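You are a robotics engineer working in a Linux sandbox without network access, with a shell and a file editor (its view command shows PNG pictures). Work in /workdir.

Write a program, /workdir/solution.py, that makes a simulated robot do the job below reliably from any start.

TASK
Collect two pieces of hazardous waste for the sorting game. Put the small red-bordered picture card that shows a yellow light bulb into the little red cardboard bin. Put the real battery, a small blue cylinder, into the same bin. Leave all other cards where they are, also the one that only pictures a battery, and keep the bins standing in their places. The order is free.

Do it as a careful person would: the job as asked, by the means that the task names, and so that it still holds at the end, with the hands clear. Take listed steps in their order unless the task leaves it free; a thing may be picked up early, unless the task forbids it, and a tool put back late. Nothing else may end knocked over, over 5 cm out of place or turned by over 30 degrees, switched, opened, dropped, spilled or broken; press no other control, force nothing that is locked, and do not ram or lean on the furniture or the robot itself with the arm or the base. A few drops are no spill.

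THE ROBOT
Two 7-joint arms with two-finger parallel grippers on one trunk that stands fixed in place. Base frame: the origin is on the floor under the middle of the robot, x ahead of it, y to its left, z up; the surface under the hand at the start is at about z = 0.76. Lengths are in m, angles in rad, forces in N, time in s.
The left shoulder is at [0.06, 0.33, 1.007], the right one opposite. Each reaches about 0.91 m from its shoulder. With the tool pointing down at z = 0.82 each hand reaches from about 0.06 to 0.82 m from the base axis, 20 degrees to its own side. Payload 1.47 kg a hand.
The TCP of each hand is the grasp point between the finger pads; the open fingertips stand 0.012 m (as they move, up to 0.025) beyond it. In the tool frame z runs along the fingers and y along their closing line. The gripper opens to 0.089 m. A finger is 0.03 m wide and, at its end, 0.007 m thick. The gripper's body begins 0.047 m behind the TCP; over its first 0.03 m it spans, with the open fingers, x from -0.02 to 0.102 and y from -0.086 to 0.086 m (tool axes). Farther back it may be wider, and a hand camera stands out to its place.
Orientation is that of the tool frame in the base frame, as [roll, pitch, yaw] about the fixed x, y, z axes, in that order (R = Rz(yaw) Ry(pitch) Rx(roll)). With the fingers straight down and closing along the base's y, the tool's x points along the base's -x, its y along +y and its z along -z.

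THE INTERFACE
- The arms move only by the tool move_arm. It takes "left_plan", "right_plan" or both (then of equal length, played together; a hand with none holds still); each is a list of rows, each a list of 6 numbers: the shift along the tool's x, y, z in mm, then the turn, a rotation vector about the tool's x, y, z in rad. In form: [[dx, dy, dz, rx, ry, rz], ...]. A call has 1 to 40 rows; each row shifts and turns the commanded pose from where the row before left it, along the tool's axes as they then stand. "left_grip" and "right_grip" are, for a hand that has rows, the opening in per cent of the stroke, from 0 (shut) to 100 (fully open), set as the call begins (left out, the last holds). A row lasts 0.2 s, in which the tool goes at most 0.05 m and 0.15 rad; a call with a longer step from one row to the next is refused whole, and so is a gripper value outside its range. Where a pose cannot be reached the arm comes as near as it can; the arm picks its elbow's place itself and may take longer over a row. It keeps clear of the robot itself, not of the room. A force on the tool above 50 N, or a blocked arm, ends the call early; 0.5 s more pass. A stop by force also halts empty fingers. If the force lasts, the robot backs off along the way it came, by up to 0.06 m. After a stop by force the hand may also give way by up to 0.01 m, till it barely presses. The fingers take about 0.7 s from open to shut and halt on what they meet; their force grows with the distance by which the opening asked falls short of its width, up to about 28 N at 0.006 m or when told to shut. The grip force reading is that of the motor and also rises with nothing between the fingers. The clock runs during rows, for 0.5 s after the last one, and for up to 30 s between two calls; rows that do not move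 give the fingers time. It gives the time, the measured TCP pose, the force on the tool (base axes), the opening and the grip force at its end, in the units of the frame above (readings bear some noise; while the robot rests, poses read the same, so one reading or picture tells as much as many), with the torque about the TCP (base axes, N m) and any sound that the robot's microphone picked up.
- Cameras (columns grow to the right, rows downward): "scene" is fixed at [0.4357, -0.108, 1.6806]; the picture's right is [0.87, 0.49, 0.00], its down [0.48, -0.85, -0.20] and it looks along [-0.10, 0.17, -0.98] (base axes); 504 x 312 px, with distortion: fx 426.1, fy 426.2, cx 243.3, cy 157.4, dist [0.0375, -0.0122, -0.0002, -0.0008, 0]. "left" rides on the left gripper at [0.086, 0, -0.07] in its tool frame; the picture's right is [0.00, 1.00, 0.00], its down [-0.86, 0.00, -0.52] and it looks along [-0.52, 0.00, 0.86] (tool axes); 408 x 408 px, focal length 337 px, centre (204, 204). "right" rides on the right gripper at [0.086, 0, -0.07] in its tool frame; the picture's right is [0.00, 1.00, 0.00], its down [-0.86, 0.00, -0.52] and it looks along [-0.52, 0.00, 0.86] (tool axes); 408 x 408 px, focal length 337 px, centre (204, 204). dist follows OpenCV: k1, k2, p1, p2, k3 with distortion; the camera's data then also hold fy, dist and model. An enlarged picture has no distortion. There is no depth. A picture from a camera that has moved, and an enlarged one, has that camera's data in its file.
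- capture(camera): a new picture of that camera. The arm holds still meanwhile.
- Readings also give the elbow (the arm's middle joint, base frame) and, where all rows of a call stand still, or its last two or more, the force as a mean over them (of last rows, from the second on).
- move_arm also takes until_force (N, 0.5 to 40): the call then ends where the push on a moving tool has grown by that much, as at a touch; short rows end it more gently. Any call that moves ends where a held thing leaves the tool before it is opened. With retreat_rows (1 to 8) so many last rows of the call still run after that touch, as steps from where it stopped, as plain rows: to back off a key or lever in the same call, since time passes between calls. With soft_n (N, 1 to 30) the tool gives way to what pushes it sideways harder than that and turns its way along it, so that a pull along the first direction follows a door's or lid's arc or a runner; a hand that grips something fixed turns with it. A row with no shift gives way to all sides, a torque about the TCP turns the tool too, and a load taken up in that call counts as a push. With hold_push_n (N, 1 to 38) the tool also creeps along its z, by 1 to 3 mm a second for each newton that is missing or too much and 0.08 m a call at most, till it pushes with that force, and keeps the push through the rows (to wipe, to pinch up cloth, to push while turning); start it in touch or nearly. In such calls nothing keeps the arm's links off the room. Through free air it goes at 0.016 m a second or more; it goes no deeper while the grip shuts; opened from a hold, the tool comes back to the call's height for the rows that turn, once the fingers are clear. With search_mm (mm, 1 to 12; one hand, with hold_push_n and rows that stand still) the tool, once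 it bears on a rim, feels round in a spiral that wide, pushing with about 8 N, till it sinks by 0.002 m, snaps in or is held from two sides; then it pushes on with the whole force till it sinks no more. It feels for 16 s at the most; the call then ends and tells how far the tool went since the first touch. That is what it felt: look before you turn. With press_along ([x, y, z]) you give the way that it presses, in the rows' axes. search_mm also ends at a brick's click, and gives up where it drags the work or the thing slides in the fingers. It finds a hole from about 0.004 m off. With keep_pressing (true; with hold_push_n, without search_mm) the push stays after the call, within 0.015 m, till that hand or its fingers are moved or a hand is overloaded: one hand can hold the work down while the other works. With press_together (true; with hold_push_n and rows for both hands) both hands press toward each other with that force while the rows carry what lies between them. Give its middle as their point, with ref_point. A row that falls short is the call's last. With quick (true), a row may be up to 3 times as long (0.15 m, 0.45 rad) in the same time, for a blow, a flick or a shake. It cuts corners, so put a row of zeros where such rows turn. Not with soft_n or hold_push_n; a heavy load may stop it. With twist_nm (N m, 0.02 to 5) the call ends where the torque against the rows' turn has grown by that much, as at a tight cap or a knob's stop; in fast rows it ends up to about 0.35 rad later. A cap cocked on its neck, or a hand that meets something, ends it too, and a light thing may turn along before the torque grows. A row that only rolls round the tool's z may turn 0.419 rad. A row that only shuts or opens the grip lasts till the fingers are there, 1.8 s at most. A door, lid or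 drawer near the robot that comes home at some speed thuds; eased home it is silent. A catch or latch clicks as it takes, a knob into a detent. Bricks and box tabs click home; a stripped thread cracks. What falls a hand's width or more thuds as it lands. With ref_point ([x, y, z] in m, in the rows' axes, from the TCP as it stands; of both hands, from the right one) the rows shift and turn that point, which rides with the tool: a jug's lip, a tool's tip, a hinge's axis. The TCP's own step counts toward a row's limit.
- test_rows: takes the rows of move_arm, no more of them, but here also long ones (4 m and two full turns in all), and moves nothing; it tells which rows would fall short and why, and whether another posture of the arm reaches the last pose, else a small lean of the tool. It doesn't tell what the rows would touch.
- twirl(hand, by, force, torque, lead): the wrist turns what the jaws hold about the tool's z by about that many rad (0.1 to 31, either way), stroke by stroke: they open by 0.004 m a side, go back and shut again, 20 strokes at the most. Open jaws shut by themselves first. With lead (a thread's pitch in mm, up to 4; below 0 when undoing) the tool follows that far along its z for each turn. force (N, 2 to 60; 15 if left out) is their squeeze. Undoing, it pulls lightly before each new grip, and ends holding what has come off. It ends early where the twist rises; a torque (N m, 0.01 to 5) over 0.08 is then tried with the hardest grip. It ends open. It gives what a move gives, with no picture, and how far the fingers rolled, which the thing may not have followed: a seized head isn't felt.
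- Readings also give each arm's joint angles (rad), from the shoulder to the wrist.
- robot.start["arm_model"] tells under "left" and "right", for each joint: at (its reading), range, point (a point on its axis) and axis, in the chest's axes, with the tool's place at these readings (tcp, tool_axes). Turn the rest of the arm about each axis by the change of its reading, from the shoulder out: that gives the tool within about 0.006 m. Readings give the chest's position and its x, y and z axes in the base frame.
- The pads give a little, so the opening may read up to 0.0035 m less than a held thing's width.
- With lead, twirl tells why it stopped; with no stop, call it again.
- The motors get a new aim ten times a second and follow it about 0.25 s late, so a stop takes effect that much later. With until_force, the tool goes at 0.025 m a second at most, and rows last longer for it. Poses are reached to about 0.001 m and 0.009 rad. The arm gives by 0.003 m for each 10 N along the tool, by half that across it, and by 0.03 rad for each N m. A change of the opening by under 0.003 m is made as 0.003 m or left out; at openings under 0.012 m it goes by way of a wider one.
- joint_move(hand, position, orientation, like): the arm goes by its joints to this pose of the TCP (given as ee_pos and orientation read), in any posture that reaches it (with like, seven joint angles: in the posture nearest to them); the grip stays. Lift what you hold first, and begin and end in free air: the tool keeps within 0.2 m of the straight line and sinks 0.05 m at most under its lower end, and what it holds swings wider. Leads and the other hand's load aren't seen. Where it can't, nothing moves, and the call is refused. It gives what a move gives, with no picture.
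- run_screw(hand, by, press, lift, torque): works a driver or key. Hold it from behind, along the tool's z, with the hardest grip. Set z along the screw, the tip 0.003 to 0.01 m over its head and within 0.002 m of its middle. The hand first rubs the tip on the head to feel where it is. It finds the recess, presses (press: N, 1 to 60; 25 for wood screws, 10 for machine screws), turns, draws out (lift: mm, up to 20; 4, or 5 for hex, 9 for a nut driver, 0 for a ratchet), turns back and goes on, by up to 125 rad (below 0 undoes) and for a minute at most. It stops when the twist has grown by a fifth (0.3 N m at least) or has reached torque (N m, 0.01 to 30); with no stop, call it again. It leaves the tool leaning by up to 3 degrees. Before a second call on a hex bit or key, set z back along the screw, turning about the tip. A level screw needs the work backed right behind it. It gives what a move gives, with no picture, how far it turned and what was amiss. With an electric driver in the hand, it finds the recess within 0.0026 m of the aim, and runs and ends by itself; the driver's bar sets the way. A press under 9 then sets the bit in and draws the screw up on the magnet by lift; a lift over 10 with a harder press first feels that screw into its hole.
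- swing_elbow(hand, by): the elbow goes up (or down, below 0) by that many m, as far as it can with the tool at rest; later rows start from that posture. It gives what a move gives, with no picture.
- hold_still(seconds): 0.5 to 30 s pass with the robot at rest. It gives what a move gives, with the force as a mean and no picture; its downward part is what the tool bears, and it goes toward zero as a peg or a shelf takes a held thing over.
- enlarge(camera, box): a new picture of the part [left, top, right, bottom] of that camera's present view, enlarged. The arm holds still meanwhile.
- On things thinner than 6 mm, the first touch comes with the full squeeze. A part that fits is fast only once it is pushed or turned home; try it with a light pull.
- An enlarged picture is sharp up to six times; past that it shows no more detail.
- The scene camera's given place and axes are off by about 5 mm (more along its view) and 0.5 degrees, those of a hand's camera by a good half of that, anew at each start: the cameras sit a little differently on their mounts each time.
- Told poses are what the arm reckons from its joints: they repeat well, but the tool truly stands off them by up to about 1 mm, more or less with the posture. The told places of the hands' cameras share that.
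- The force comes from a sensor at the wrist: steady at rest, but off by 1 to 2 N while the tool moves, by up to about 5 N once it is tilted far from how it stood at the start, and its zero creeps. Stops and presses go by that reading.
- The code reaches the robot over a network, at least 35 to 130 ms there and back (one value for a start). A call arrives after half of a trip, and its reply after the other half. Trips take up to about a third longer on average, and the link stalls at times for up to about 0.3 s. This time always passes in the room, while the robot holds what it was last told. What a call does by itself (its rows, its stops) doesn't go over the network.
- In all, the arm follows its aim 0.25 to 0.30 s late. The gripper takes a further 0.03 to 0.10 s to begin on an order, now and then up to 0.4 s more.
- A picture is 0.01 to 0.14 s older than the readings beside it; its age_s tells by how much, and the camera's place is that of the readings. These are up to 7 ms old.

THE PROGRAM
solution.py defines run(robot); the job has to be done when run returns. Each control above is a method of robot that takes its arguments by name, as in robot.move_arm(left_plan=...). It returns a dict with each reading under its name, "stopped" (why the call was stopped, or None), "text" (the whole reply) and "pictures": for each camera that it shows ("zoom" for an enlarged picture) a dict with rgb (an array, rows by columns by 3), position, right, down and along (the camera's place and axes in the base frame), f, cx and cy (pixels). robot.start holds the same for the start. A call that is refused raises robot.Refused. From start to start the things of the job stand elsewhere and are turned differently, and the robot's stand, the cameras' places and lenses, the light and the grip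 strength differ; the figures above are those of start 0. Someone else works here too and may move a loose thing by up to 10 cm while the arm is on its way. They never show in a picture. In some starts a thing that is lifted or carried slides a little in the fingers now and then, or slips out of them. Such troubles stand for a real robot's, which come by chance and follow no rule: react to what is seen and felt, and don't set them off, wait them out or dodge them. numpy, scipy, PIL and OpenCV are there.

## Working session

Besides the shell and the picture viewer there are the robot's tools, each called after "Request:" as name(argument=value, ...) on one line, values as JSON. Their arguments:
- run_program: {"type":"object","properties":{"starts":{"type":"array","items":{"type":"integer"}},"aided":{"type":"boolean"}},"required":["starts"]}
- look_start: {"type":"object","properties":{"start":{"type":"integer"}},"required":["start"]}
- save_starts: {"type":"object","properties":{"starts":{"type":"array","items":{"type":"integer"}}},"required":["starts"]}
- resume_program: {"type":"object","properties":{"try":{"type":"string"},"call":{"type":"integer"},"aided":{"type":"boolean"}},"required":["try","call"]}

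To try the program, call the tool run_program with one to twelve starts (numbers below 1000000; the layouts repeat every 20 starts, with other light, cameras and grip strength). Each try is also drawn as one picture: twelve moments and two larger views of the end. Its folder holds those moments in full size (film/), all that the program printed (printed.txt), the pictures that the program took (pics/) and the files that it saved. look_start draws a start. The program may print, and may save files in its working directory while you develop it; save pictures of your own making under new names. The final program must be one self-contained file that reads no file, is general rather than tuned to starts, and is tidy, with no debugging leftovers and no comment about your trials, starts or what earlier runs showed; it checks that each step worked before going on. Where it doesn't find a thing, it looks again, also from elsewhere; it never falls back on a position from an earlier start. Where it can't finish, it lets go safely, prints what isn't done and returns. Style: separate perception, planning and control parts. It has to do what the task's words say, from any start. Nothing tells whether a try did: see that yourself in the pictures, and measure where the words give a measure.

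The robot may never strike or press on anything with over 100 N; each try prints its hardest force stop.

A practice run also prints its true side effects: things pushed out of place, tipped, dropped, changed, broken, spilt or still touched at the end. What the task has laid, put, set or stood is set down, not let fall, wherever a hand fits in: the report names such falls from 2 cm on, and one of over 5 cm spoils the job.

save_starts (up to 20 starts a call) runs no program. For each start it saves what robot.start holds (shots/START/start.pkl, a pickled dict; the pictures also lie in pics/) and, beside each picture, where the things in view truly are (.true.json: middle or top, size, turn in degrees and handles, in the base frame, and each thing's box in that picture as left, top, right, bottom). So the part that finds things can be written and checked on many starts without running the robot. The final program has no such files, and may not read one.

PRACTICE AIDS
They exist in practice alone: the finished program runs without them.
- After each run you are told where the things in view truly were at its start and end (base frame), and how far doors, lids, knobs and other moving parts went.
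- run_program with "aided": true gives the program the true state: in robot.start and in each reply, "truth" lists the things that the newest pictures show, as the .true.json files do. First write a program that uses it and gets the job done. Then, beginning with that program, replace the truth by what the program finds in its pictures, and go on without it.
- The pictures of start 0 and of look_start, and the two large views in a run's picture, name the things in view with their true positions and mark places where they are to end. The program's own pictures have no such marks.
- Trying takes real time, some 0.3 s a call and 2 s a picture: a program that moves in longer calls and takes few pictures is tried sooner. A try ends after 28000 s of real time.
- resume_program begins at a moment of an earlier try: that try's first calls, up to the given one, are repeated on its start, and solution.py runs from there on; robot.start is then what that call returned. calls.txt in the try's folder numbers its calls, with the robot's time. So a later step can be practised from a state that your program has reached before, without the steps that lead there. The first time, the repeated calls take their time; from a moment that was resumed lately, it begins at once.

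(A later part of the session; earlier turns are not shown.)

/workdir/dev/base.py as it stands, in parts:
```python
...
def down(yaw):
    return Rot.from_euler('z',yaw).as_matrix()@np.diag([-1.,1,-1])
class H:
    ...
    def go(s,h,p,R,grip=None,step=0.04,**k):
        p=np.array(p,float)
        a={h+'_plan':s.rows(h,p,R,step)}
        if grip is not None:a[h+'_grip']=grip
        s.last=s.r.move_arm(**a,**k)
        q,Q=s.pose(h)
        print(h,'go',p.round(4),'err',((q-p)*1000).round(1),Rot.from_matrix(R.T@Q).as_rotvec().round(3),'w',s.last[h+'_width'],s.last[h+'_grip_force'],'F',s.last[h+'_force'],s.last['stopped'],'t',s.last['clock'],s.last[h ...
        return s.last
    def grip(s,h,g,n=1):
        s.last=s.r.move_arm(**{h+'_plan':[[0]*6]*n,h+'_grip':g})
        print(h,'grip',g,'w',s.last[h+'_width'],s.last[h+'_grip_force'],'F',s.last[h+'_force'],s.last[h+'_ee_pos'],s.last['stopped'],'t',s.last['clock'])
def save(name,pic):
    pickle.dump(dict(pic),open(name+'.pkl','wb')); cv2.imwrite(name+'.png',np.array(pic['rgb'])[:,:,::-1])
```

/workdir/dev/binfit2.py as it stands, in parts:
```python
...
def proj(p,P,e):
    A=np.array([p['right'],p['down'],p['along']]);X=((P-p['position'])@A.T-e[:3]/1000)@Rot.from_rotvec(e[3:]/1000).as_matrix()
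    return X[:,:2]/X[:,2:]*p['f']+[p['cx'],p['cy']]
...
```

View /workdir/dev/v.png

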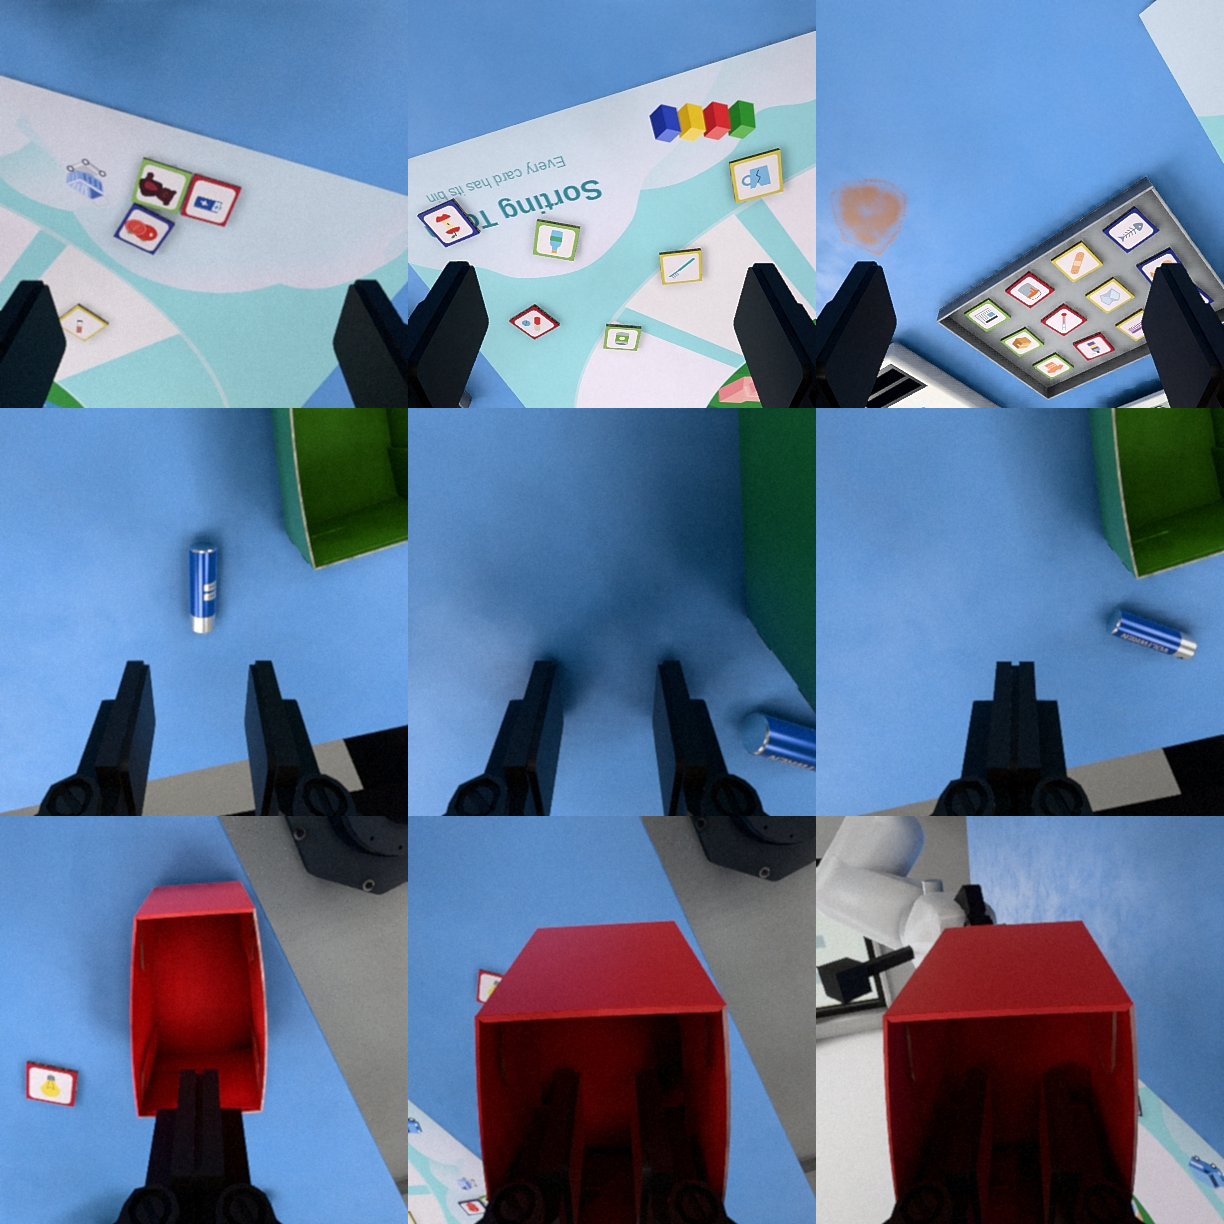

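```bash
cd /workdir; cat dev/base.py > solution.py; cat >> solution.py <<'E'
def run(robot):
    h=H(robot)
    def tr(n,cam='right'):
        c=robot.capture(camera=cam); save(n,c['pictures'][cam])
        return [t for t in c['truth'] if t['name'][:3]=='red']
    h.go('left',[.4,.35,1.0],down(0.3))
    b={'centre':[.4223,-.085],'yaw':150}
    for off,gs in((.012,[16,20,24,28,32,36]),(.02,[20,24,28])):
      for g in gs:
        y=np.radians(b['yaw']-90);p=np.array(b['centre'][:2])+np.array([[np.cos(y),-np.sin(y)],[np.sin(y),np.cos(y)]])@[off,-.0005]
        y-=np.pi
        h.go('right',[*p,0.84],down(y),grip=g)
        r=h.go('right',[*p,0.783],down(y),step=.0015,until_force=2)
        c=tr('d')[0]
        print('RES',off,r['right_width'],'depth',round(.81-(r['right_ee_pos'][2]-.025),4),b['centre'],b['yaw'],'->',c['centre'],c['yaw'],c['tilt'])
        h.grip('right',5)
        h.go('right',[*p,0.86],down(y),step=.02)
        b=tr('d')[0]
    y=np.radians(-46)
    h.go('right',[0.54,-0.072,0.88],down(y),grip=48)
    h.go('right',[0.54,-0.072,0.792],down(y))
    h.go('right',[0.54,-0.072,0.778],down(y),step=0.001,until_force=2.5)
    h.grip('right',32,2)
    h.go('right',[0.54,-0.072,0.87],down(y),step=0.02)
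    h.go('right',[0.5,-0.2,1.0],down(-np.pi/2),step=0.02)
    R=Rot.from_euler('x',1.5).as_matrix()@down(-np.pi/2)
    h.go('right',[0.5,-0.05,0.98],R,step=0.02)
    h.go('left',[0.45,0.3,1.05],down(0))
    Rl=Rot.from_euler('x',-1.2).as_matrix()@down(0)
    h.go('left',[0.48,0.08,1.02],Rl);tr('c_back','left')
E
```

```text
(no output)
```

Request:
run_program(starts=[0], aided=true)

```text
start 0: the program ran to its end; ended at 100 s after 65 calls; force stops 0; side effects: card light bulb is still touched; picture: runs/005_start0/film.png
truly, at the start (base frame, m): light bulb card middle [0.54, -0.072, 0.761], turned -46.0 degrees; red hazardous waste bin middle [0.422, -0.085, 0.785], turned 150.0 degrees; aa battery middle [0.54, 0.181, 0.767], turned -20.0 degrees; green recycling bin middle [0.599, 0.1, 0.785], turned -90.0 degrees
truly, at the end (base frame, m): light bulb card middle [0.5, -0.027, 0.977], turned -94.0 degrees; red hazardous waste bin middle [0.423, -0.086, 0.785], turned 151.0 degrees; aa battery middle [0.54, 0.181, 0.767], turned -20.0 degrees; green recycling bin middle [0.599, 0.1, 0.785], turned -90.0 degrees; banana peel card middle [0.745, -0.125, 0.762], turned -59.0 degrees; teddy card middle [0.738, 0.161, 0.762], turned -92.0 degrees; cracked cup card middle [0.775, -0.195, 0.762], turned -89.0 degrees; battery card middle [0.739, 0.192, 0.762], turned -91.0 degrees; tomato card middle [0.772, 0.158, 0.762], turned -105.0 degrees; toothbrush card middle [0.835, -0.255, 0.762], turned -99.0 degrees
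 t 75.6 [0.67, 0.101, -0.058, 2.253, -0.002, 0.787, -0.443]
right go [ 0.4331 -0.0688  0.84  ] err [0.6 0.5 0.4] [ 0.001  0.004 -0.001] w 0.0247 0.1 F [-0.1, 0.1, -0.2] None t 76.5 [0.663, 0.14, -0.054, 2.269, 0.014, 0.73, -0.466]
right go [ 0.4331 -0.0688  0.783 ] err [ 0.7  0.4 44.5] [ 0.001  0.004 -0.001] w 0.0247 0.0 F [-0.3, -0.2, 0.4] stopped in row 11 (right hand): the force on the tool changed by as much as was asked; the commanded pose now lies on the row's line, as far along as the tool got t 79.3 [0.661, 0.168, -0.052, 2.279, 0.016, 0.695, -0.468]
RES 0.02 0.0247 depth 0.0075 [0.423, -0.086, 0.785] 151.0 -> [0.423, -0.086, 0.785] 151.0 0
right grip 5 w 0.0041 0.1 F [-0.3, 0.1, -0.2] [0.4337, -0.0684, 0.8275] None t 80.4
right go [ 0.4331 -0.0688  0.86  ] err [-0.4 -0.   0.4] [ 0.005 -0.005 -0.001] w 0.0041 0.1 F [-0.2, 0.0, -0.8] None t 81.4 [0.658, 0.105, -0.049, 2.246, 0.01, 0.799, -0.464]
right go [ 0.54  -0.072  0.88 ] err [-0.3  0.7 -0.4] [ 0.002 -0.002  0.002] w 0.0427 0.1 F [-0.5, -0.2, -0.2] None t 84.1 [0.449, 0.339, 0.052, 1.864, -0.024, 0.941, -1.826]
right go [ 0.54  -0.072  0.792] err [ 0.5 -0.2  0.8] [ 0.002 -0.002  0.004] w 0.0427 0.0 F [0.1, 0.4, 0.0] None t 85.3 [0.442, 0.483, 0.056, 1.923, -0.042, 0.735, -1.813]
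right go [ 0.54  -0.072  0.778] err [0.7 0.2 6.3] [-0.001 -0.002  0.002] w 0.0427 0.6 F [-0.3, 0.3, 0.4] stopped in row 11 (right hand): the force on the tool changed by as much as was asked; the commanded pose now lies on the row's line, as far along as the tool got t 88.1 [0.471, 0.499, 0.024, 1.929, -0.021, 0.714, -1.829]
right grip 32 w 0.03 4.2 F [0.3, 0.1, 2.1] [0.5412, -0.0718, 0.7853] None t 89.3
right go [ 0.54  -0.072  0.87 ] err [-0.9 -1.6 -1.1] [-0.005  0.005 -0.006] w 0.03 4.8 F [0.0, 0.0, -0.1] None t 91.0 [0.447, 0.347, 0.045, 1.887, -0.01, 0.904, -1.848]
right go [ 0.5 -0.2  1. ] err [0.  0.8 0.4] [-0.004 -0.     0.002] w 0.03 5.3 F [-0.5, 0.1, -0.1] None t 93.6 [0.365, -0.058, -0.075, 2.009, -0.007, 1.187, -1.276]
right go [ 0.5  -0.05  0.98] err [ 0.5 -0.1 -0.5] [-0.001 -0.008  0.004] w 0.03 4.2 F [-0.4, -4.3, 1.3] None t 96.4 [0.262, 0.248, -0.175, 2.229, 1.621, 1.485, -2.466]
left go [0.45 0.3  1.05] err [ 0.   0.5 -0.2] [-0.002  0.004  0.002] w 0.0888 0.1 F [0.0, 0.1, -0.1] None t 97.6 [0.983, -0.428, -0.745, 2.096, -0.291, 1.381, -2.801]
left go [0.48 0.08 1.02] err [-0.1 -0.8  0.4] [0.001 0.002 0.006] w 0.0888 0.1 F [-0.9, -4.1, 1.2] None t 100.0 [1.81, -1.152, -1.422, 2.384, 0.01, 0.534, -2.915]
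```

```bash
cd /workdir/runs/005_start0; grep RES printed.txt
```

```text
RES 0.012 0.0144 depth 0.0437 [0.4223, -0.085] 150 -> [0.422, -0.085, 0.785] 150.0 0
RES 0.012 0.018 depth 0.0405 [0.422, -0.085, 0.785] 150.0 -> [0.422, -0.085, 0.785] 150.0 0
RES 0.012 0.0209 depth 0.026 [0.422, -0.085, 0.785] 150.0 -> [0.421, -0.085, 0.786] 151.0 0
RES 0.012 0.0252 depth 0.0071 [0.422, -0.085, 0.785] 151.0 -> [0.422, -0.085, 0.785] 151.0 0
RES 0.012 0.0283 depth 0.0077 [0.422, -0.085, 0.785] 151.0 -> [0.422, -0.085, 0.785] 151.0 0
RES 0.012 0.0317 depth 0.0024 [0.424, -0.087, 0.785] 151.0 -> [0.424, -0.086, 0.785] 151.0 0
RES 0.02 0.018 depth 0.0423 [0.424, -0.086, 0.785] 151.0 -> [0.423, -0.086, 0.785] 151.0 0
RES 0.02 0.0211 depth 0.0408 [0.423, -0.086, 0.785] 151.0 -> [0.423, -0.086, 0.785] 151.0 0
RES 0.02 0.0247 depth 0.0075 [0.423, -0.086, 0.785] 151.0 -> [0.423, -0.086, 0.785] 151.0 0
```

View /workdir/runs/005_start0/c_back.png

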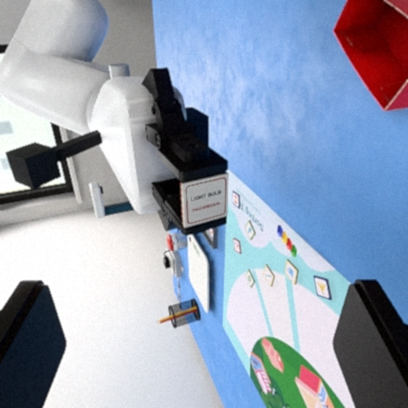

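Request:
save_starts(starts=[20,21,22,23,24,25,26,27,28,29,30,31,32,33,34,35,36,37,38,39])

```text
shots/20: start.pkl, pics/000_scene.true.json, pics/000_right.true.json, pics/000_left.true.json
shots/21: start.pkl, pics/000_scene.true.json, pics/000_right.true.json, pics/000_left.true.json
shots/22: start.pkl, pics/000_scene.true.json, pics/000_right.true.json, pics/000_left.true.json
shots/23: start.pkl, pics/000_scene.true.json, pics/000_right.true.json, pics/000_left.true.json
shots/24: start.pkl, pics/000_scene.true.json, pics/000_right.true.json, pics/000_left.true.json
shots/25: start.pkl, pics/000_scene.true.json, pics/000_right.true.json, pics/000_left.true.json
shots/26: start.pkl, pics/000_scene.true.json, pics/000_right.true.json, pics/000_left.true.json
shots/27: start.pkl, pics/000_scene.true.json, pics/000_right.true.json, pics/000_left.true.json
shots/28: start.pkl, pics/000_scene.true.json, pics/000_right.true.json, pics/000_left.true.json
shots/29: start.pkl, pics/000_scene.true.json, pics/000_right.true.json, pics/000_left.true.json
shots/30: start.pkl, pics/000_scene.true.json, pics/000_right.true.json, pics/000_left.true.json
shots/31: start.pkl, pics/000_scene.true.json, pics/000_right.true.json, pics/000_left.true.json
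shots/32: start.pkl, pics/000_scene.true.json, pics/000_right.true.json, pics/000_left.true.json
shots/33: start.pkl, pics/000_scene.true.json, pics/000_right.true.json, pics/000_left.true.json
shots/34: start.pkl, pics/000_scene.true.json, pics/000_right.true.json, pics/000_left.true.json
shots/35: start.pkl, pics/000_scene.true.json, pics/000_right.true.json, pics/000_left.true.json
shots/36: start.pkl, pics/000_scene.true.json, pics/000_right.true.json, pics/000_left.true.json
shots/37: start.pkl, pics/000_scene.true.json, pics/000_right.true.json, pics/000_left.true.json
shots/38: start.pkl, pics/000_scene.true.json, pics/000_right.true.json, pics/000_left.true.json
shots/39: start.pkl, pics/000_scene.true.json, pics/000_right.true.json, pics/000_left.true.json
```

```bash
cd /workdir; cat > dev/batcol.py <<'E'
import pickle,cv2,numpy as np,json
T=[]
def add(im):
    im=cv2.resize(im,(110,110),interpolation=cv2.INTER_CUBIC);f=im.astype(float)+1
    g=lambda a,lo,hi:cv2.applyColorMap((np.clip((a-lo)/(hi-lo),0,1)*255).astype(np.uint8),cv2.COLORMAP_JET)
    T.append(np.vstack([im[:,:,::-1],g(f[...,1]/f[...,2],.4,1.0)]))
for i in range(0,40):
    s=pickle.load(open(f'shots/{i}/start.pkl','rb'))
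    for o in json.load(open(f'shots/{i}/pics/000_left.true.json'))['things']:
        if o['name']=='aa battery':
            b=o['box'];u,v=(b[0]+b[2])//2,(b[1]+b[3])//2
            add(s['pictures']['left']['rgb'][max(v-30,0):v+30,max(u-30,0):u+30])
T=T[:36]
L=lambda n:pickle.load(open(f'runs/004_start0/c_{n}.pkl','rb'))['rgb']
add(L('pre')[120:240,140:260]);add(L('low')[200:408,200:408]);add(L('held')[150:290,268:408])
cv2.imwrite('dev/v.png',np.vstack([np.hstack(T[i:i+13]) for i in range(0,39,13)]))
E
python3 dev/batcol.py
```

```text
Traceback (most recent call last):
  File "/workdir/dev/batcol.py", line 11, in <module>
    b=o['box'];u,v=(b[0]+b[2])//2,(b[1]+b[3])//2
      ~^^^^^^^
KeyError: 'box'
```

View /workdir/dev/v.png

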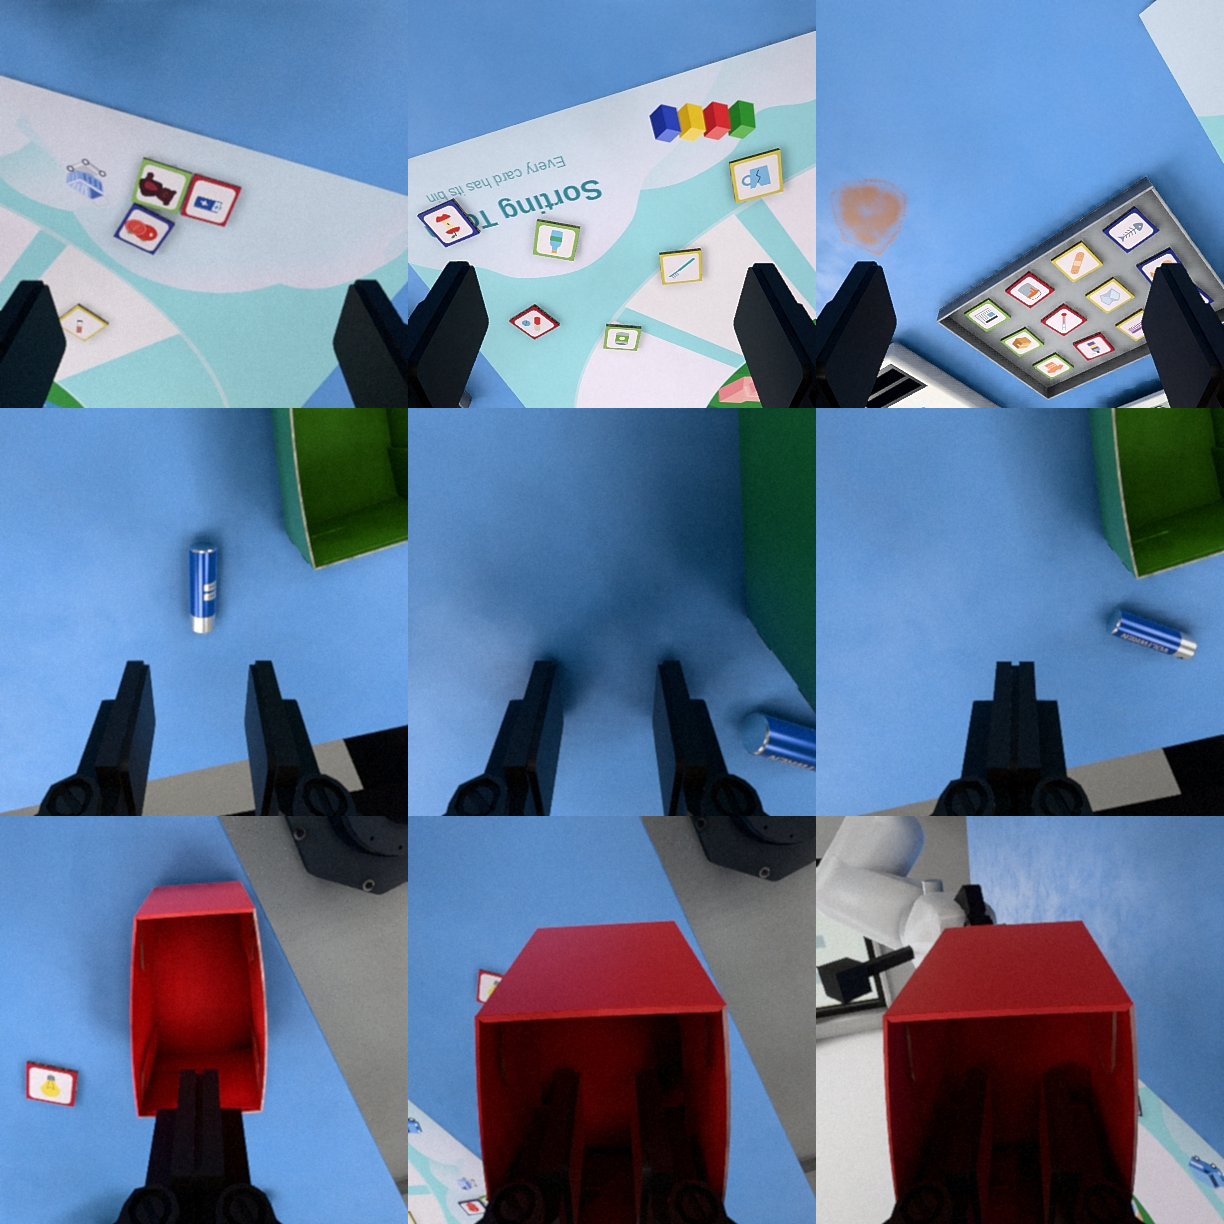

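```bash
cd /workdir; sed -i "s/if o\['name'\]=='aa battery':/if o['name']=='aa battery' and 'box' in o:/; s/^T=T\[:36\]/T=(T+T)[:36]/" dev/batcol.py; python3 dev/batcol.py && echo ok
```

```text
ok
```

View /workdir/dev/v.png

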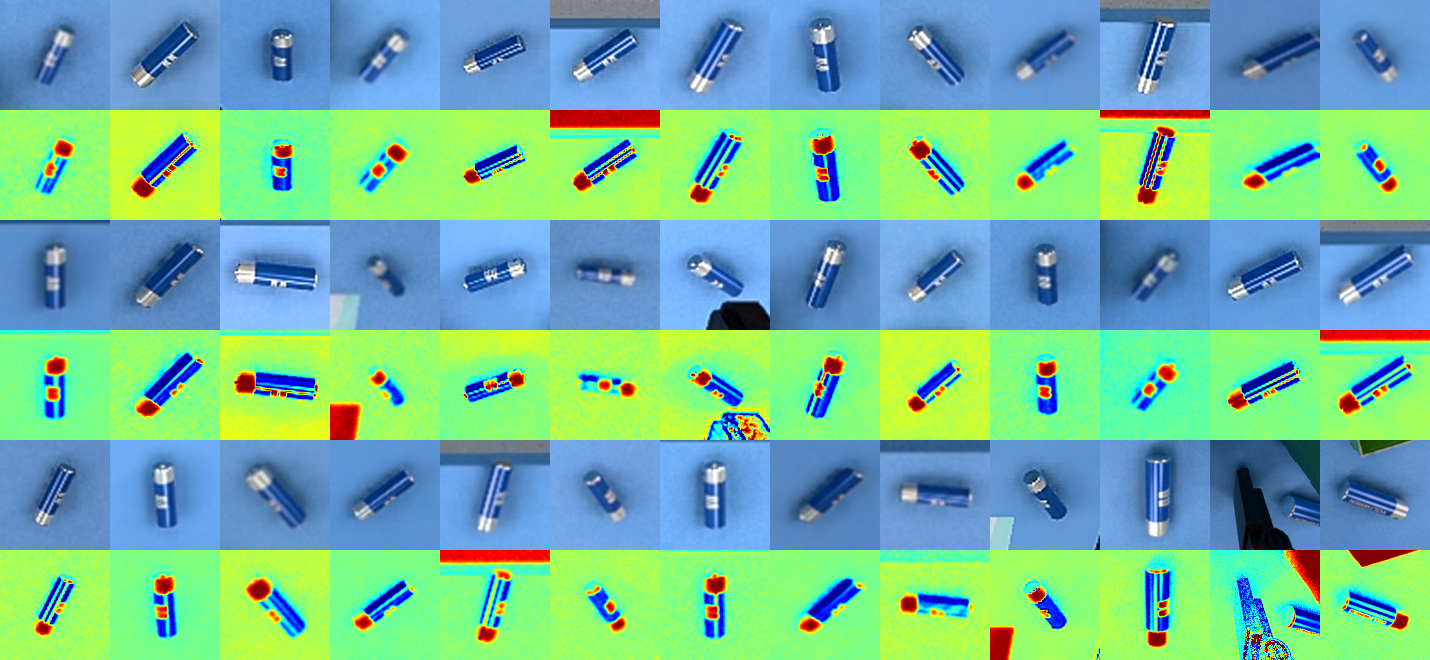

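```bash
cd /workdir; python3 -c "
import pickle,numpy as np,cv2
L=lambda n:cv2.GaussianBlur(pickle.load(open(f'runs/{n}.pkl','rb'))['rgb'],(0,0),.7)
def pr(a): print(' '.join('%d,%d,%d'%tuple(p) for p in a));print()
pr(L('004_start0/c_pre')[160,176:232:2]);pr(L('004_start0/c_pre')[125:235:4,198]);pr(L('004_start0/c_low')[275,140:260:6]);pr(L('004_start0/c_low')[290:370:3,385]);pr(L('004_start0/c_low')[100,280:380:8]);pr(L('004_start0/c_pre')[80,260:330:5])
pr(L('003_start0/b_low')[215:295:2,200]);pr(L('005_start0/c_back')[170:235:2,190]);pr(L('003_start0/b_up')[165:205:2,210])
"
```

```text
92,135,192 90,133,188 85,127,179 77,117,169 73,114,165 71,113,163 61,106,167 21,75,153 13,69,152 31,86,167 42,95,180 75,118,201 137,175,249 67,109,195 42,89,175 115,156,243 53,99,181 8,58,130 5,57,132 10,63,138 37,86,146 39,80,126 46,85,129 56,97,144 68,111,159 76,120,171 81,126,178 85,129,184

66,109,157 44,85,129 34,78,118 28,76,121 70,102,139 85,113,174 53,104,192 61,110,194 68,113,198 77,121,204 87,130,210 89,127,211 91,129,215 93,131,216 93,135,220 93,134,220 93,135,222 95,136,224 94,137,225 92,134,224 96,139,228 164,186,233 249,252,249 254,254,252 253,253,251 148,175,207 100,151,210 103,155,218

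5,13,25 6,29,50 8,35,59 8,40,67 14,49,80 25,58,92 34,68,105 41,77,114 51,85,127 55,90,131 56,92,135 54,93,133 54,91,133 56,92,132 51,87,126 50,84,124 45,79,118 39,71,108 20,43,69 3,15,31

62,103,151 59,99,144 58,96,139 46,85,125 39,76,114 27,62,97 17,51,83 8,39,66 7,41,77 7,53,111 1,49,120 3,51,128 3,51,127 41,88,170 78,127,215 31,79,156 5,49,109 8,52,113 60,107,187 58,105,187 18,58,118 58,73,112 100,117,145 84,128,178 82,127,182 85,134,190 89,138,196

25,63,99 24,62,95 20,58,91 19,56,86 15,52,82 16,53,82 15,51,80 6,51,39 9,58,41 7,57,38 11,61,41 8,60,40 7,61,38

54,97,141 48,92,133 42,85,127 39,79,119 29,82,90 37,98,94 42,105,101 45,105,101 97,110,83 19,51,3 21,51,4 21,53,1 21,56,3 24,57,3

67,112,163 64,108,159 56,99,148 47,89,134 44,78,117 93,98,109 114,85,83 121,25,36 156,28,44 143,34,49 218,177,184 205,194,199 204,194,199 204,194,198 204,194,198 208,197,202 209,199,203 208,197,200 209,195,172 211,189,104 220,194,78 194,164,48 222,194,75 223,196,78 185,156,42 223,196,79 219,196,106 223,209,183 218,207,211 221,211,216 222,212,217 225,215,220 228,218,224 234,223,230 238,211,218 165,59,73 151,77,112 138,166,224 118,169,232 116,168,232

10,10,11 12,15,20 12,15,22 14,17,24 12,16,20 38,38,40 137,138,137 158,155,154 155,151,152 167,170,170 165,167,169 165,166,166 165,167,166 162,166,166 158,160,160 159,163,161 168,169,169 169,170,171 168,170,171 167,168,169 167,165,166 168,169,168 165,166,167 167,168,168 167,168,168 169,167,166 149,140,140 155,149,150 94,97,98 13,17,22 16,20,26 20,23,26 132,133,136

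191,49,66 190,79,85 235,179,148 165,125,46 157,118,27 171,132,38 153,112,21 174,133,37 182,142,43 185,148,85 186,156,151 183,155,160 187,159,164 190,162,168 196,145,151 129,19,32 143,5,15 146,3,6 143,2,5 144,4,7
```

```bash
cd /workdir; mkdir -p src; cat > src/a_head.py <<'E'
"""Put the light bulb card and the real battery into the red bin.

The file has four parts: geometry (shapes of the things and of the hand),
perception (pictures to poses), planning (poses to grasps, routes and drop-off
places) and control (moves, and the job with its checks).
Lengths are in metres, angles in radians, places in the base frame.
"""
import itertools
from dataclasses import dataclass, replace
from functools import cached_property

import cv2
import numpy as np
from scipy.optimize import minimize
from scipy.spatial.transform import Rotation

# ----------------------------------------------------------------------------
# Geometry
# ----------------------------------------------------------------------------

TABLE_Z = 0.76
BIN_HEIGHT = 0.05
RIM_Z = TABLE_Z + BIN_HEIGHT
CARD_SIDE, CARD_FIELD, CARD_THICKNESS = 0.030, 0.0246, 0.0027
BATTERY_LENGTH, BATTERY_DIAMETER = 0.050, 0.0144

CARD, BATTERY = "light bulb card", "battery"
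RED_BIN, GREEN_BIN = "red bin", "green bin"

HANDS = ("left", "right")
SIDE = {"left": 1.0, "right": -1.0}
FINGER_HALF_WIDTH = 0.015
CAMERA_IN_TOOL = np.array([0.086, 0.0, -0.07])


def unit(angle):
    return np.array([np.cos(angle), np.sin(angle)])


def turn(angle):
    """Matrix of a turn in the plane."""
    return np.column_stack([unit(angle), unit(angle + np.pi / 2)])


def wrap(angle, period=2 * np.pi):
    return (angle + period / 2) % period - period / 2


def box(xs, ys, zs):
    return np.array(list(itertools.product(xs, ys, zs)), float)


def square(side, z):
    return box((-side / 2, side / 2), (-side / 2, side / 2), (z,))


def hull(points):
    """Convex outline of points in the plane, its inside to the left of each edge."""
    return points[cv2.convexHull(points.astype(np.float32), returnPoints=False)[:, 0]]


def tip_reach(opening):
    """How far the fingertips stand beyond the TCP; they swing out as they close."""
    return float(np.interp(opening, [0.0, 0.014, 0.029, 0.040, 0.053, 0.070, 0.089],
                           [0.0243, 0.0252, 0.025, 0.0241, 0.0224, 0.0185, 0.0123]))


# A bin is a wedge with slightly bulging sides; its x axis points to the wide end.
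BIN_RIM = np.array([[44.2, 28.2], [21.3, 28.3], [-1.7, 26.8], [-24.7, 23.5], [-47.7, 18.5],
                    [-44.9, -20.1], [-21.7, -24.2], [1.4, -27.1], [24.5, -28.7],
                    [47.6, -29.1]]) / 1000
BIN_FOOT = np.array([[44.4, 33.0], [-47.3, 18.9], [-44.7, -20.3], [48.8, -27.9]]) / 1000
BIN_SHAPE = np.array([[*p, BIN_HEIGHT] for p in BIN_RIM] + [[*p, 0.0] for p in BIN_FOOT])

# Corner points of each thing as it rests on the table; the battery lies along x.
SHAPES = {
    CARD: square(CARD_SIDE, CARD_THICKNESS),
    BATTERY: np.array([[end * BATTERY_LENGTH / 2, *((unit(a) + [0, 1]) * BATTERY_DIAMETER / 2)]
                       for end in (-1, 1) for a in np.arange(12) * np.pi / 6]),
    RED_BIN: BIN_SHAPE,
    GREEN_BIN: BIN_SHAPE,
}


@dataclass(frozen=True, eq=False)
class Thing:
    """A thing resting on the table, and how well a picture bore it out (0 to 1)."""
    kind: str
    xy: np.ndarray
    yaw: float
    score: float = 0.0

    def to_base(self, points):
        """Base frame places of points given in the thing's own frame."""
        flat = points[:, :2] @ turn(self.yaw).T + self.xy
        return flat if points.shape[1] == 2 else np.column_stack([flat, points[:, 2] + TABLE_Z])

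    @property
    def corners(self):
        return self.to_base(SHAPES[self.kind])

    @cached_property
    def footprint(self):
        return hull(self.corners[:, :2])

    def distance(self, points):
        """Distance of points from the footprint, below 0 inside it."""
        start = self.footprint
        edge = np.roll(start, -1, axis=0) - start
        offset = np.atleast_2d(points)[:, None] - start
        share = np.clip((offset * edge).sum(2) / ((edge ** 2).sum(1) + 1e-18), 0, 1)
        nearest = np.linalg.norm(offset - share[..., None] * edge, axis=2).min(1)
        inside = (edge[:, 0] * offset[..., 1] >= edge[:, 1] * offset[..., 0]).all(1)
        return np.where(inside, -nearest, nearest)


E
cat > src/b_perception.py <<'E'
# ----------------------------------------------------------------------------
# Perception
# ----------------------------------------------------------------------------

WORK_AREA = np.array([[0.30, -0.75], [0.86, 0.75]])
LIKELY, SURE = 0.3, 0.55     # scores: worth a closer look; good enough to act on


def ramp(value, low, high):
    return np.clip((value - low) / (high - low), 0, 1).astype(np.float32)


def disc(diameter):
    size = max(3, int(diameter) | 1)
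    return cv2.getStructuringElement(cv2.MORPH_ELLIPSE, (size, size))


def sample(image, pixels, outside=0.0):
    """Values of an image between its pixels; pixels has the shape (rows, columns, 2)."""
    return cv2.remap(image, (pixels - 0.5).astype(np.float32), None, cv2.INTER_LINEAR,
                     borderMode=cv2.BORDER_CONSTANT, borderValue=outside)


def climb(score, start, steps):
    """The parameters near start with the best score, and that score."""
    start, steps = np.asarray(start, float), np.asarray(steps, float)
    simplex = np.vstack([np.zeros(len(start)), np.eye(len(start))])
    best = minimize(lambda u: -score(start + u * steps), simplex[0], method="Nelder-Mead",
                    options={"initial_simplex": simplex, "xatol": 0.02, "fatol": 1e-3,
                             "maxfev": 150})
    return start + best.x * steps, -best.fun


class View:
    """One picture with its camera's geometry and its colour cues (each 0 to 1).

    For a hand camera, opening is the gripper's opening and mount the error of the
    camera's told place along the picture's right, down and viewing axes.
    """

    # The picture's right, down and viewing axes of a hand camera, in the tool frame.
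    AXES_IN_TOOL = np.array([[0.0, 1.0, 0.0], [-0.8559, 0.0, -0.5172], [-0.5172, 0.0, 0.8559]])

    def __init__(self, picture, opening=None, mount=(0.0, 0.0, 0.0)):
        self.axes = np.array([picture["right"], picture["down"], picture["along"]], float)
        self.told_place = np.array(picture["position"], float)
        self.place = self.told_place + np.asarray(mount) @ self.axes
        self.focal = np.array([picture["f"], picture.get("fy", picture["f"])], float)
        self.centre = np.array([picture["cx"], picture["cy"]], float)
        self.radial = np.array(picture.get("dist", (0.0, 0.0)), float)[:2]
        self.opening = opening
        rgb = cv2.GaussianBlur(np.asarray(picture["rgb"], np.float32), (0, 0), 0.6)
        self.r, self.g, self.b = cv2.split(rgb)

    # Camera geometry

    def _stretch(self, flat):
        radius2 = np.minimum((flat ** 2).sum(-1, keepdims=True), 1.0)
        return 1 + self.radial[0] * radius2 + self.radial[1] * radius2 ** 2

    def project(self, points):
        local = (np.asarray(points) - self.place) @ self.axes.T
        flat = local[..., :2] / np.maximum(local[..., 2:], 0.01)
        return flat * self._stretch(flat) * self.focal + self.centre

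    def on_plane(self, pixels, z):
        """Where the rays through these pixels meet the level plane at height z."""
        flat = (np.asarray(pixels) - self.centre) / self.focal
        rays = flat / self._stretch(flat) @ self.axes[:2] + self.axes[2]
        fall = np.minimum(rays[..., 2:], -1e-3)
        return self.place[:2] + rays[..., :2] * (z - self.place[2]) / fall

    def scale(self, xy, z=TABLE_Z):
        """Pixels per metre at a place."""
        return self.focal[0] / max((np.append(xy, z) - self.place) @ self.axes[2], 0.05)

    def from_tool(self, points):
        """Base frame places of points given in the frame of the tool that bears the camera."""
        return (points - CAMERA_IN_TOOL) @ self.AXES_IN_TOOL.T @ self.axes + self.told_place

    def region(self, points):
        """Mask of the pixels that the convex body with these corners covers."""
        mask = np.zeros(self.r.shape, np.uint8)
        outline = np.clip(hull(self.project(points)) - 0.5, -1e4, 1e4)
        cv2.fillConvexPoly(mask, np.round(outline).astype(np.int32), 1)
        return mask > 0

    @cached_property
    def clear(self):
        """1 where the camera's own fingers are not in the way."""
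        hidden = np.zeros(self.r.shape, bool)
        if self.opening is not None:
            half, tip = self.opening / 2, tip_reach(self.opening)
            parts = [box((-0.016, 0.016), (half, half + 0.0075), (tip, tip - 0.04)),
                     box((-0.012, 0.012), (half, half + 0.015), (tip - 0.008, tip - 0.045)),
                     np.vstack([box((-0.016, 0.016), (half, half + 0.019), (tip - 0.04,)),
                                box((-0.016, 0.016), (half, half + 0.06), (tip - 0.065,))])]
            for part, side in itertools.product(parts, (1, -1)):
                hidden |= self.region(self.from_tool(part * [1, side, 1]))
        return 1 - cv2.dilate(hidden.astype(np.float32), disc(5))

    # Colour cues

    @cached_property
    def table_tint(self):
        """Red and green of the blue table top as shares of its blue."""
        red, green = self.r / (self.b + 1), self.g / (self.b + 1)
        table = (self.b > 110) & (abs(red - 0.48) < 0.16) & (abs(green - 0.72) < 0.1)
        if table.mean() < 0.03:
            return 0.47, 0.71
        return float(np.median(red[table])), float(np.median(green[table]))

    @cached_property
    def red(self):
        return (ramp(self.r - np.maximum(1.25 * self.g, 0.85 * self.b), 0, 30)
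                * (1 - self.yellow))

    @cached_property
    def green(self):
        return (ramp(self.g - np.maximum(1.2 * self.r, 0.85 * self.b), 2, 12)
                * (1 - ramp(self.r, 120, 150)))

    @cached_property
    def yellow(self):
        return (ramp(np.minimum(self.r, self.g) - self.b, 20, 50)
                * ramp(self.g / (self.r + 1), 0.6, 0.72))

    @cached_property
    def navy(self):
        """A blue deeper than that of the table or of a shadow on it."""
        return ramp(self.table_tint[1] * self.b - np.maximum(self.g, self.r), 6, 15)

    @cached_property
    def pale(self):
        """White, grey or silver."""
        brightest = np.maximum(np.maximum(self.r, self.g), self.b)
        evenness = np.minimum(np.minimum(self.r, self.g), self.b) / (brightest + 1)
        tint = self.table_tint[0]
        return ramp(evenness, tint + 0.08, tint + 0.24) * ramp(brightest, 45, 75)

    @cached_property
    def black(self):
        brightest = np.maximum(np.maximum(self.r, self.g), self.b)
        return (1 - ramp(brightest, 45, 175)) * (1 - self.green) * (1 - self.red)

    @cached_property
    def bare(self):
        """The empty table top."""
        bluish = ramp(self.b - self.r, 20, 35) * ramp(self.b - self.g, 10, 20)
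        return bluish * (1 - self.pale) * (1 - self.navy)

    # Measurements

    def blobs(self, cue, z, least, most):
        """Middles of the patches of a cue whose area, taken at height z, is within limits."""
        mask = cv2.morphologyEx((cue * self.clear > 0.5).astype(np.uint8),
                                cv2.MORPH_CLOSE, disc(5))
        middles = []
        for contour in cv2.findContours(mask, cv2.RETR_EXTERNAL, cv2.CHAIN_APPROX_SIMPLE)[0]:
            if len(contour) < 4:
                continue
            outline = self.on_plane(cv2.convexHull(contour)[:, 0] + 0.5, z)
            moments = cv2.moments((outline * 1000).astype(np.float32))
            if least <= moments["m00"] / 1e6 <= most:
                middle = np.array([moments["m10"], moments["m01"]]) / moments["m00"] / 1000
                if (middle > WORK_AREA[0]).all() and (middle < WORK_AREA[1]).all():
                    middles.append(middle)
        return middles

    def contrast(self, cue, starts, ends, band, clear=None):
        """How much more a cue shows just left of these edges than just right of them.

        Stretches that are hidden or out of the picture count as 0.
        """
        clear = self.clear if clear is None else clear
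        edges = ends - starts
        lengths = np.linalg.norm(edges, axis=1) + 1e-9
        total = np.cumsum(lengths)
        stations = (np.arange(120) + 0.5) / 120 * total[-1]
        index = np.searchsorted(total, stations)
        along = edges[index] / lengths[index, None]
        points = ends[index] - along * (total[index] - stations)[:, None]
        inward = along[:, ::-1] * [-1, 1]
        depths = band * np.array([0.1, 0.3, 0.55, 0.9, -0.1, -0.3, -0.55, -0.9])
        pixels = points + depths[:, None, None] * inward
        votes = (sample(cue, pixels) - 0.5) * sample(clear, pixels)
        return float(votes[:4].mean() - votes[4:].mean())

    def outline_score(self, cue, corners, band, clear=None):
        """Contrast of a cue along the outline of a convex body."""
        outline = hull(self.project(corners))
        return self.contrast(cue, outline, np.roll(outline, -1, axis=0), band, clear)

    def share(self, cue, corners):
        """Mean of a cue over the visible part of a convex body."""
        inside = self.region(corners) & (self.clear > 0.5)
        return float(cue[inside].mean()) if inside.any() else 0.0


def measure_mount(picture, opening):
    """Error of a hand camera's told place, from where its own fingertips appear.

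    Returns the error along the picture's axes and the score of the fit.
    """
    view = View(picture)
    half, tip = opening / 2, tip_reach(opening)
    pad = np.array(PAD_EDGES) / 1000 + [0, half, tip]
    edges = view.from_tool(np.vstack([pad, pad[:, ::-1] * [1, -1, 1]]))

    def score(mount, band):
        pixels = view.project(edges - np.asarray(mount) @ view.axes)
        return view.contrast(view.black, pixels[:, 0], pixels[:, 1], band)

    mount = max(itertools.product(np.linspace(-0.009, 0.009, 7), repeat=3),
                key=lambda m: score(m, 12))
    mount, _ = climb(lambda m: score(m, 10), mount, [0.002] * 3)
    return climb(lambda m: score(m, 4), mount, [0.0007] * 3)


# Edges of a finger's outline as its camera sees them, in mm from the middle of the pad's tip.
PAD_EDGES = [[[-14.5, 0.0, -22.0], [-14.5, 0.0, -4.0]],
             [[-11.0, 0.0, -0.7], [12.0, 0.0, -0.7]],
             [[15.0, 2.0, -0.3], [15.0, 6.5, -0.3]],
             [[15.5, 7.2, -1.5], [15.5, 7.2, -13.0]]]


def fit_thing(kind, score, seed, yaws, spread):
    """Pose near the seed at which score(thing, coarse) is best."""
    def at(pose, coarse):
        return score(Thing(kind, np.array(pose[:2]), pose[2]), coarse)

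    shifts = [np.zeros(2)] + [spread * unit(a) for a in np.arange(6) * np.pi / 3]
    starts = [max(([*(seed + shift), yaw] for shift in shifts), key=lambda p: at(p, True))
              for yaw in yaws]
    starts.sort(key=lambda p: -at(p, True))
    if at(starts[0], True) < LIKELY / 2:
        return Thing(kind, seed, 0.0)
    fits = []
    for start in starts[:len(starts) // 5]:
        pose, _ = climb(lambda p: at(p, True), start, [0.003, 0.003, 0.1])
        fits.append(climb(lambda p: at(p, False), pose, [0.001, 0.001, 0.03]))
    pose, best = max(fits, key=lambda fit: fit[1])
    return Thing(kind, pose[:2], wrap(pose[2]), best)


def find_bins(view, kind):
    cue = view.red if kind == RED_BIN else view.green
    cue = cv2.morphologyEx(cue, cv2.MORPH_CLOSE, disc(5))
    for seed in view.blobs(cue, TABLE_Z + BIN_HEIGHT / 2, 0.002, 0.025):
        scale = view.scale(seed)

        def score(thing, coarse):
            band = max(3.0, scale * (0.012 if coarse else 0.003))
            return view.outline_score(cue, thing.corners, band)

        yield fit_thing(kind, score, seed, np.arange(20) * np.pi / 10, 0.01)


def find_bulb_cards(view):
    """Cards with a red border round a pale field that bears a bulb's worth of yellow."""
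    field = square(CARD_FIELD, CARD_THICKNESS)
    for seed in view.blobs(view.yellow, TABLE_Z + CARD_THICKNESS, 30e-6, 350e-6):
        band = max(1.5, view.scale(seed) * 0.0027)

        def score(thing, coarse):
            width = band * (1.5 if coarse else 1.0)
            return (view.outline_score(view.red, thing.corners, width)
                    - view.outline_score(view.red, thing.to_base(field), width)) / 2

        card = fit_thing(CARD, score, seed, np.arange(10) * np.pi / 20, 0.0025)
        if 0.12 < view.share(view.yellow, card.to_base(field)) < 0.4:
            yield card


def find_card_backs(view):
    """Cards that lie face down: pale squares without a picture."""
    cue = cv2.morphologyEx(view.pale, cv2.MORPH_CLOSE, disc(5))
    for seed in view.blobs(cue, TABLE_Z + CARD_THICKNESS, 450e-6, 1400e-6):
        scale = view.scale(seed)

        def score(thing, coarse):
            band = max(2.0, scale * (0.006 if coarse else 0.003))
            return view.outline_score(cue, thing.corners, band)

        card = fit_thing(CARD, score, seed, np.arange(10) * np.pi / 20, 0.003)
        if view.share(cue, card.corners) > 0.85:
            yield card


def battery_cue(view, scale):
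    """Deep blue, and such patches of silver as are no wider than the battery."""
    broad = cv2.morphologyEx(view.pale, cv2.MORPH_OPEN, np.ones((int(scale * 0.018) | 1,) * 2))
    cue = np.maximum(view.navy, np.clip(view.pale - cv2.dilate(broad, disc(5)), 0, 1))
    return cv2.morphologyEx(cue, cv2.MORPH_CLOSE, disc(scale * 0.005))


def find_batteries(view):
    tried = []
    for seed in view.blobs(view.navy, TABLE_Z + BATTERY_DIAMETER / 2, 60e-6, 1400e-6):
        if any(battery.distance(seed)[0] < 0 for battery in tried):
            continue
        scale = view.scale(seed)
        cue = battery_cue(view, scale)

        def score(thing, coarse):
            band = max(2.5, scale * (0.008 if coarse else 0.004))
            return view.outline_score(cue, thing.corners, band)

        battery = fit_thing(BATTERY, score, seed, np.arange(12) * np.pi / 12, 0.006)
        if battery.score > LIKELY and view.share(view.navy, battery.corners) > 0.15:
            tried.append(battery)
            yield replace(battery, score=battery.score * view.share(cue, battery.corners))


def find(view, kind, may_be_flipped=False):
    """All likely sightings of a kind of thing in a view, the best first."""
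    if kind == CARD:
        found = [*find_bulb_cards(view), *(find_card_backs(view) if may_be_flipped else ())]
    elif kind == BATTERY:
        found = find_batteries(view)
    else:
        found = find_bins(view, kind)
    return sorted((thing for thing in found if thing.score > LIKELY), key=lambda t: -t.score)


E
cat src/a_head.py src/b_perception.py > dev/per.py; cat > dev/t1.py <<'E'
import pickle,json,time,sys
from per import *
M=[];E={k:[] for k in SHAPES};N={CARD:'light bulb card',BATTERY:'aa battery',RED_BIN:'red hazardous waste bin',GREEN_BIN:'green recycling bin'}
t0=time.time()
for i in range(40):
    s=pickle.load(open(f'../shots/{i}/start.pkl','rb'));T={}
    for c in ('scene','left','right'):
      for j in (i%20,i%20+20):
        for o in json.load(open(f'../shots/{j}/pics/000_{c}.true.json'))['things']:T[o['name']]=o
    T.setdefault(N[GREEN_BIN],{'centre':[.699,.1,.785],'yaw':-90})
    for h in HANDS:
        m,sc=measure_mount(s['pictures'][h],s[h+'_width']);M.append([*m*1000,sc])
        v=View(s['pictures'][h],s[h+'_width'],m)
        for k in SHAPES:
            t=T[N[k]];f=find(v,k,True);hit=False
            for a in f:
                d=(a.xy-t['centre'][:2])*1000
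                if np.linalg.norm(d)>15: print('FP',i,h,k,a.xy.round(3),round(a.score,2),d.round())
                else:
                    hit=True;e=np.degrees(wrap(a.yaw-np.radians(t['yaw']-(90 if 'bin' in k else 0)),{CARD:np.pi/2,BATTERY:np.pi}.get(k,2*np.pi)))
                    E[k].append([*d,e,a.score])
                    if abs(e)>8 or a.score<.45:print('weak',i,h,k,d.round(1),round(e),round(a.score,2))
            u=v.project(np.array(t['centre']))
            if not hit and (u>15).all() and (u<393).all() and v.clear[int(u[1]),int(u[0])]: print('MISS',i,h,k,u.round())
M=np.array(M);print(M.mean(0).round(2),M.std(0).round(2),M[:,3].min(),abs(M).max(0))
for k,e in E.items(): e=np.array(e);print(k,len(e),np.median(e,0).round(2),(1.48*np.median(abs(e-np.median(e,0)),0)).round(2))
print(M[:2],time.time()-t0)
E
cd dev; python3 t1.py
```

```text
weak 0 left light bulb card [-1.6  1.6] 1 0.45
weak 0 left battery [ 5.6 -2.2] -1 0.44
weak 0 right light bulb card [-1.9  3.2] 0 0.42
weak 0 right light bulb card [-0.2  3.9] 0 0.41
weak 1 right light bulb card [-3.5 -0.3] -1 0.45
weak 2 left battery [ 3.  -2.7] -1 0.43
weak 3 left battery [-3.8 -0.5] -3 0.39
weak 4 left light bulb card [-3.7  4.8] 0 0.39
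weak 4 left light bulb card [-3.8  1.9] -1 0.31
weak 5 left light bulb card [ 0.6 -3.2] 0 0.43
weak 5 right light bulb card [ 0.5 -1.9] -3 0.44
weak 6 left red bin [-3.6  2.2] -1 0.38
weak 7 right light bulb card [-2.9  0.9] 0 0.35
weak 8 right light bulb card [-2.8 -2.7] 0 0.44
weak 8 right battery [7.5 2.7] -1 0.34
weak 8 right green bin [0.7 0.4] -4 0.42
FP 11 left light bulb card [ 0.709 -0.19 ] 0.32 [ 93. 141.]
MISS 11 right light bulb card [381. 266.]
weak 12 right green bin [1.  0.7] 2 0.4
weak 15 right light bulb card [-1.6 -1.7] 0 0.45
weak 15 right light bulb card [ 0.2 -0.9] 0 0.44
weak 16 left battery [-5.3 -0.2] 2 0.32
weak 16 right green bin [1.7 3.8] -4 0.43
weak 17 right light bulb card [-0.9 -0.6] 0 0.33
weak 18 left light bulb card [-1.1  0.7] 0 0.41
weak 18 right light bulb card [3.1 1.3] -3 0.42
weak 18 right green bin [4.1 2.9] -5 0.32
weak 19 left battery [-4.3 -1.5] 3 0.34
weak 19 right light bulb card [-0.9  0.6] -1 0.33
weak 20 right light bulb card [-0.8  2. ] 0 0.41
weak 20 right green bin [-1.3  1.8] -5 0.43
weak 21 right light bulb card [-2.3 -2.2] 0 0.34
weak 21 right red bin [ 0.5 -1.7] -1 0.36
weak 22 right light bulb card [-4.  -2.7] 2 0.44
weak 23 left battery [ 4.4 -4.8] -3 0.35
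weak 25 left light bulb card [2.1 4.6] 0 0.39
weak 26 right light bulb card [0.5 1.3] 0 0.43
weak 26 right light bulb card [-0.4  2.6] 0 0.37
weak 26 right green bin [2.2 3.4] 2 0.42
weak 30 left light bulb card [2.7 1.8] 0 0.44
FP 30 left red bin [ 0.588 -0.151] 0.32 [32.  6.]
weak 30 right light bulb card [-2.9 -1.4] 0 0.39
weak 31 left red bin [-0.9 -0.9] -2 0.4
weak 31 right light bulb card [-3.8  0.4] 0 0.41
weak 31 right green bin [-9.  -1.2] -171 0.3
weak 32 left battery [-3.6 -2.5] 1 0.45
weak 33 right light bulb card [-1.8  0.2] -1 0.38
weak 35 right light bulb card [-3.9 -0.3] 0 0.44
weak 36 left battery [-1.  -3.2] 0 0.44
weak 37 right light bulb card [-2.6 -0.4] 0 0.42
weak 38 right light bulb card [-4.  -0.8] 0 0.35
weak 38 right green bin [-3.2  1. ] -4 0.42
[ 0.15 -1.08  1.28  0.78] [1.76 1.76 3.26 0.04] 0.6396772861480713 [ 4.18535815  4.89136239 11.21467263  0.85805243]
light bulb card 60 [-1.01  0.2   0.15  0.46] [2.27 1.58 0.6  0.05]
battery 41 [-0.53 -1.08  0.35  0.52] [1.69 1.75 1.86 0.08]
red bin 52 [-1.67  0.05 -0.36  0.75] [2.33 2.17 0.63 0.1 ]
green bin 52 [-0.63 -0.62 -1.69  0.63] [2.91 1.62 1.2  0.1 ]
[[ 1.47489486 -3.75388338  8.59534391  0.72239548]
 [ 0.4170652  -0.17359034 -1.18165548  0.80237877]] 19.308738708496094
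```

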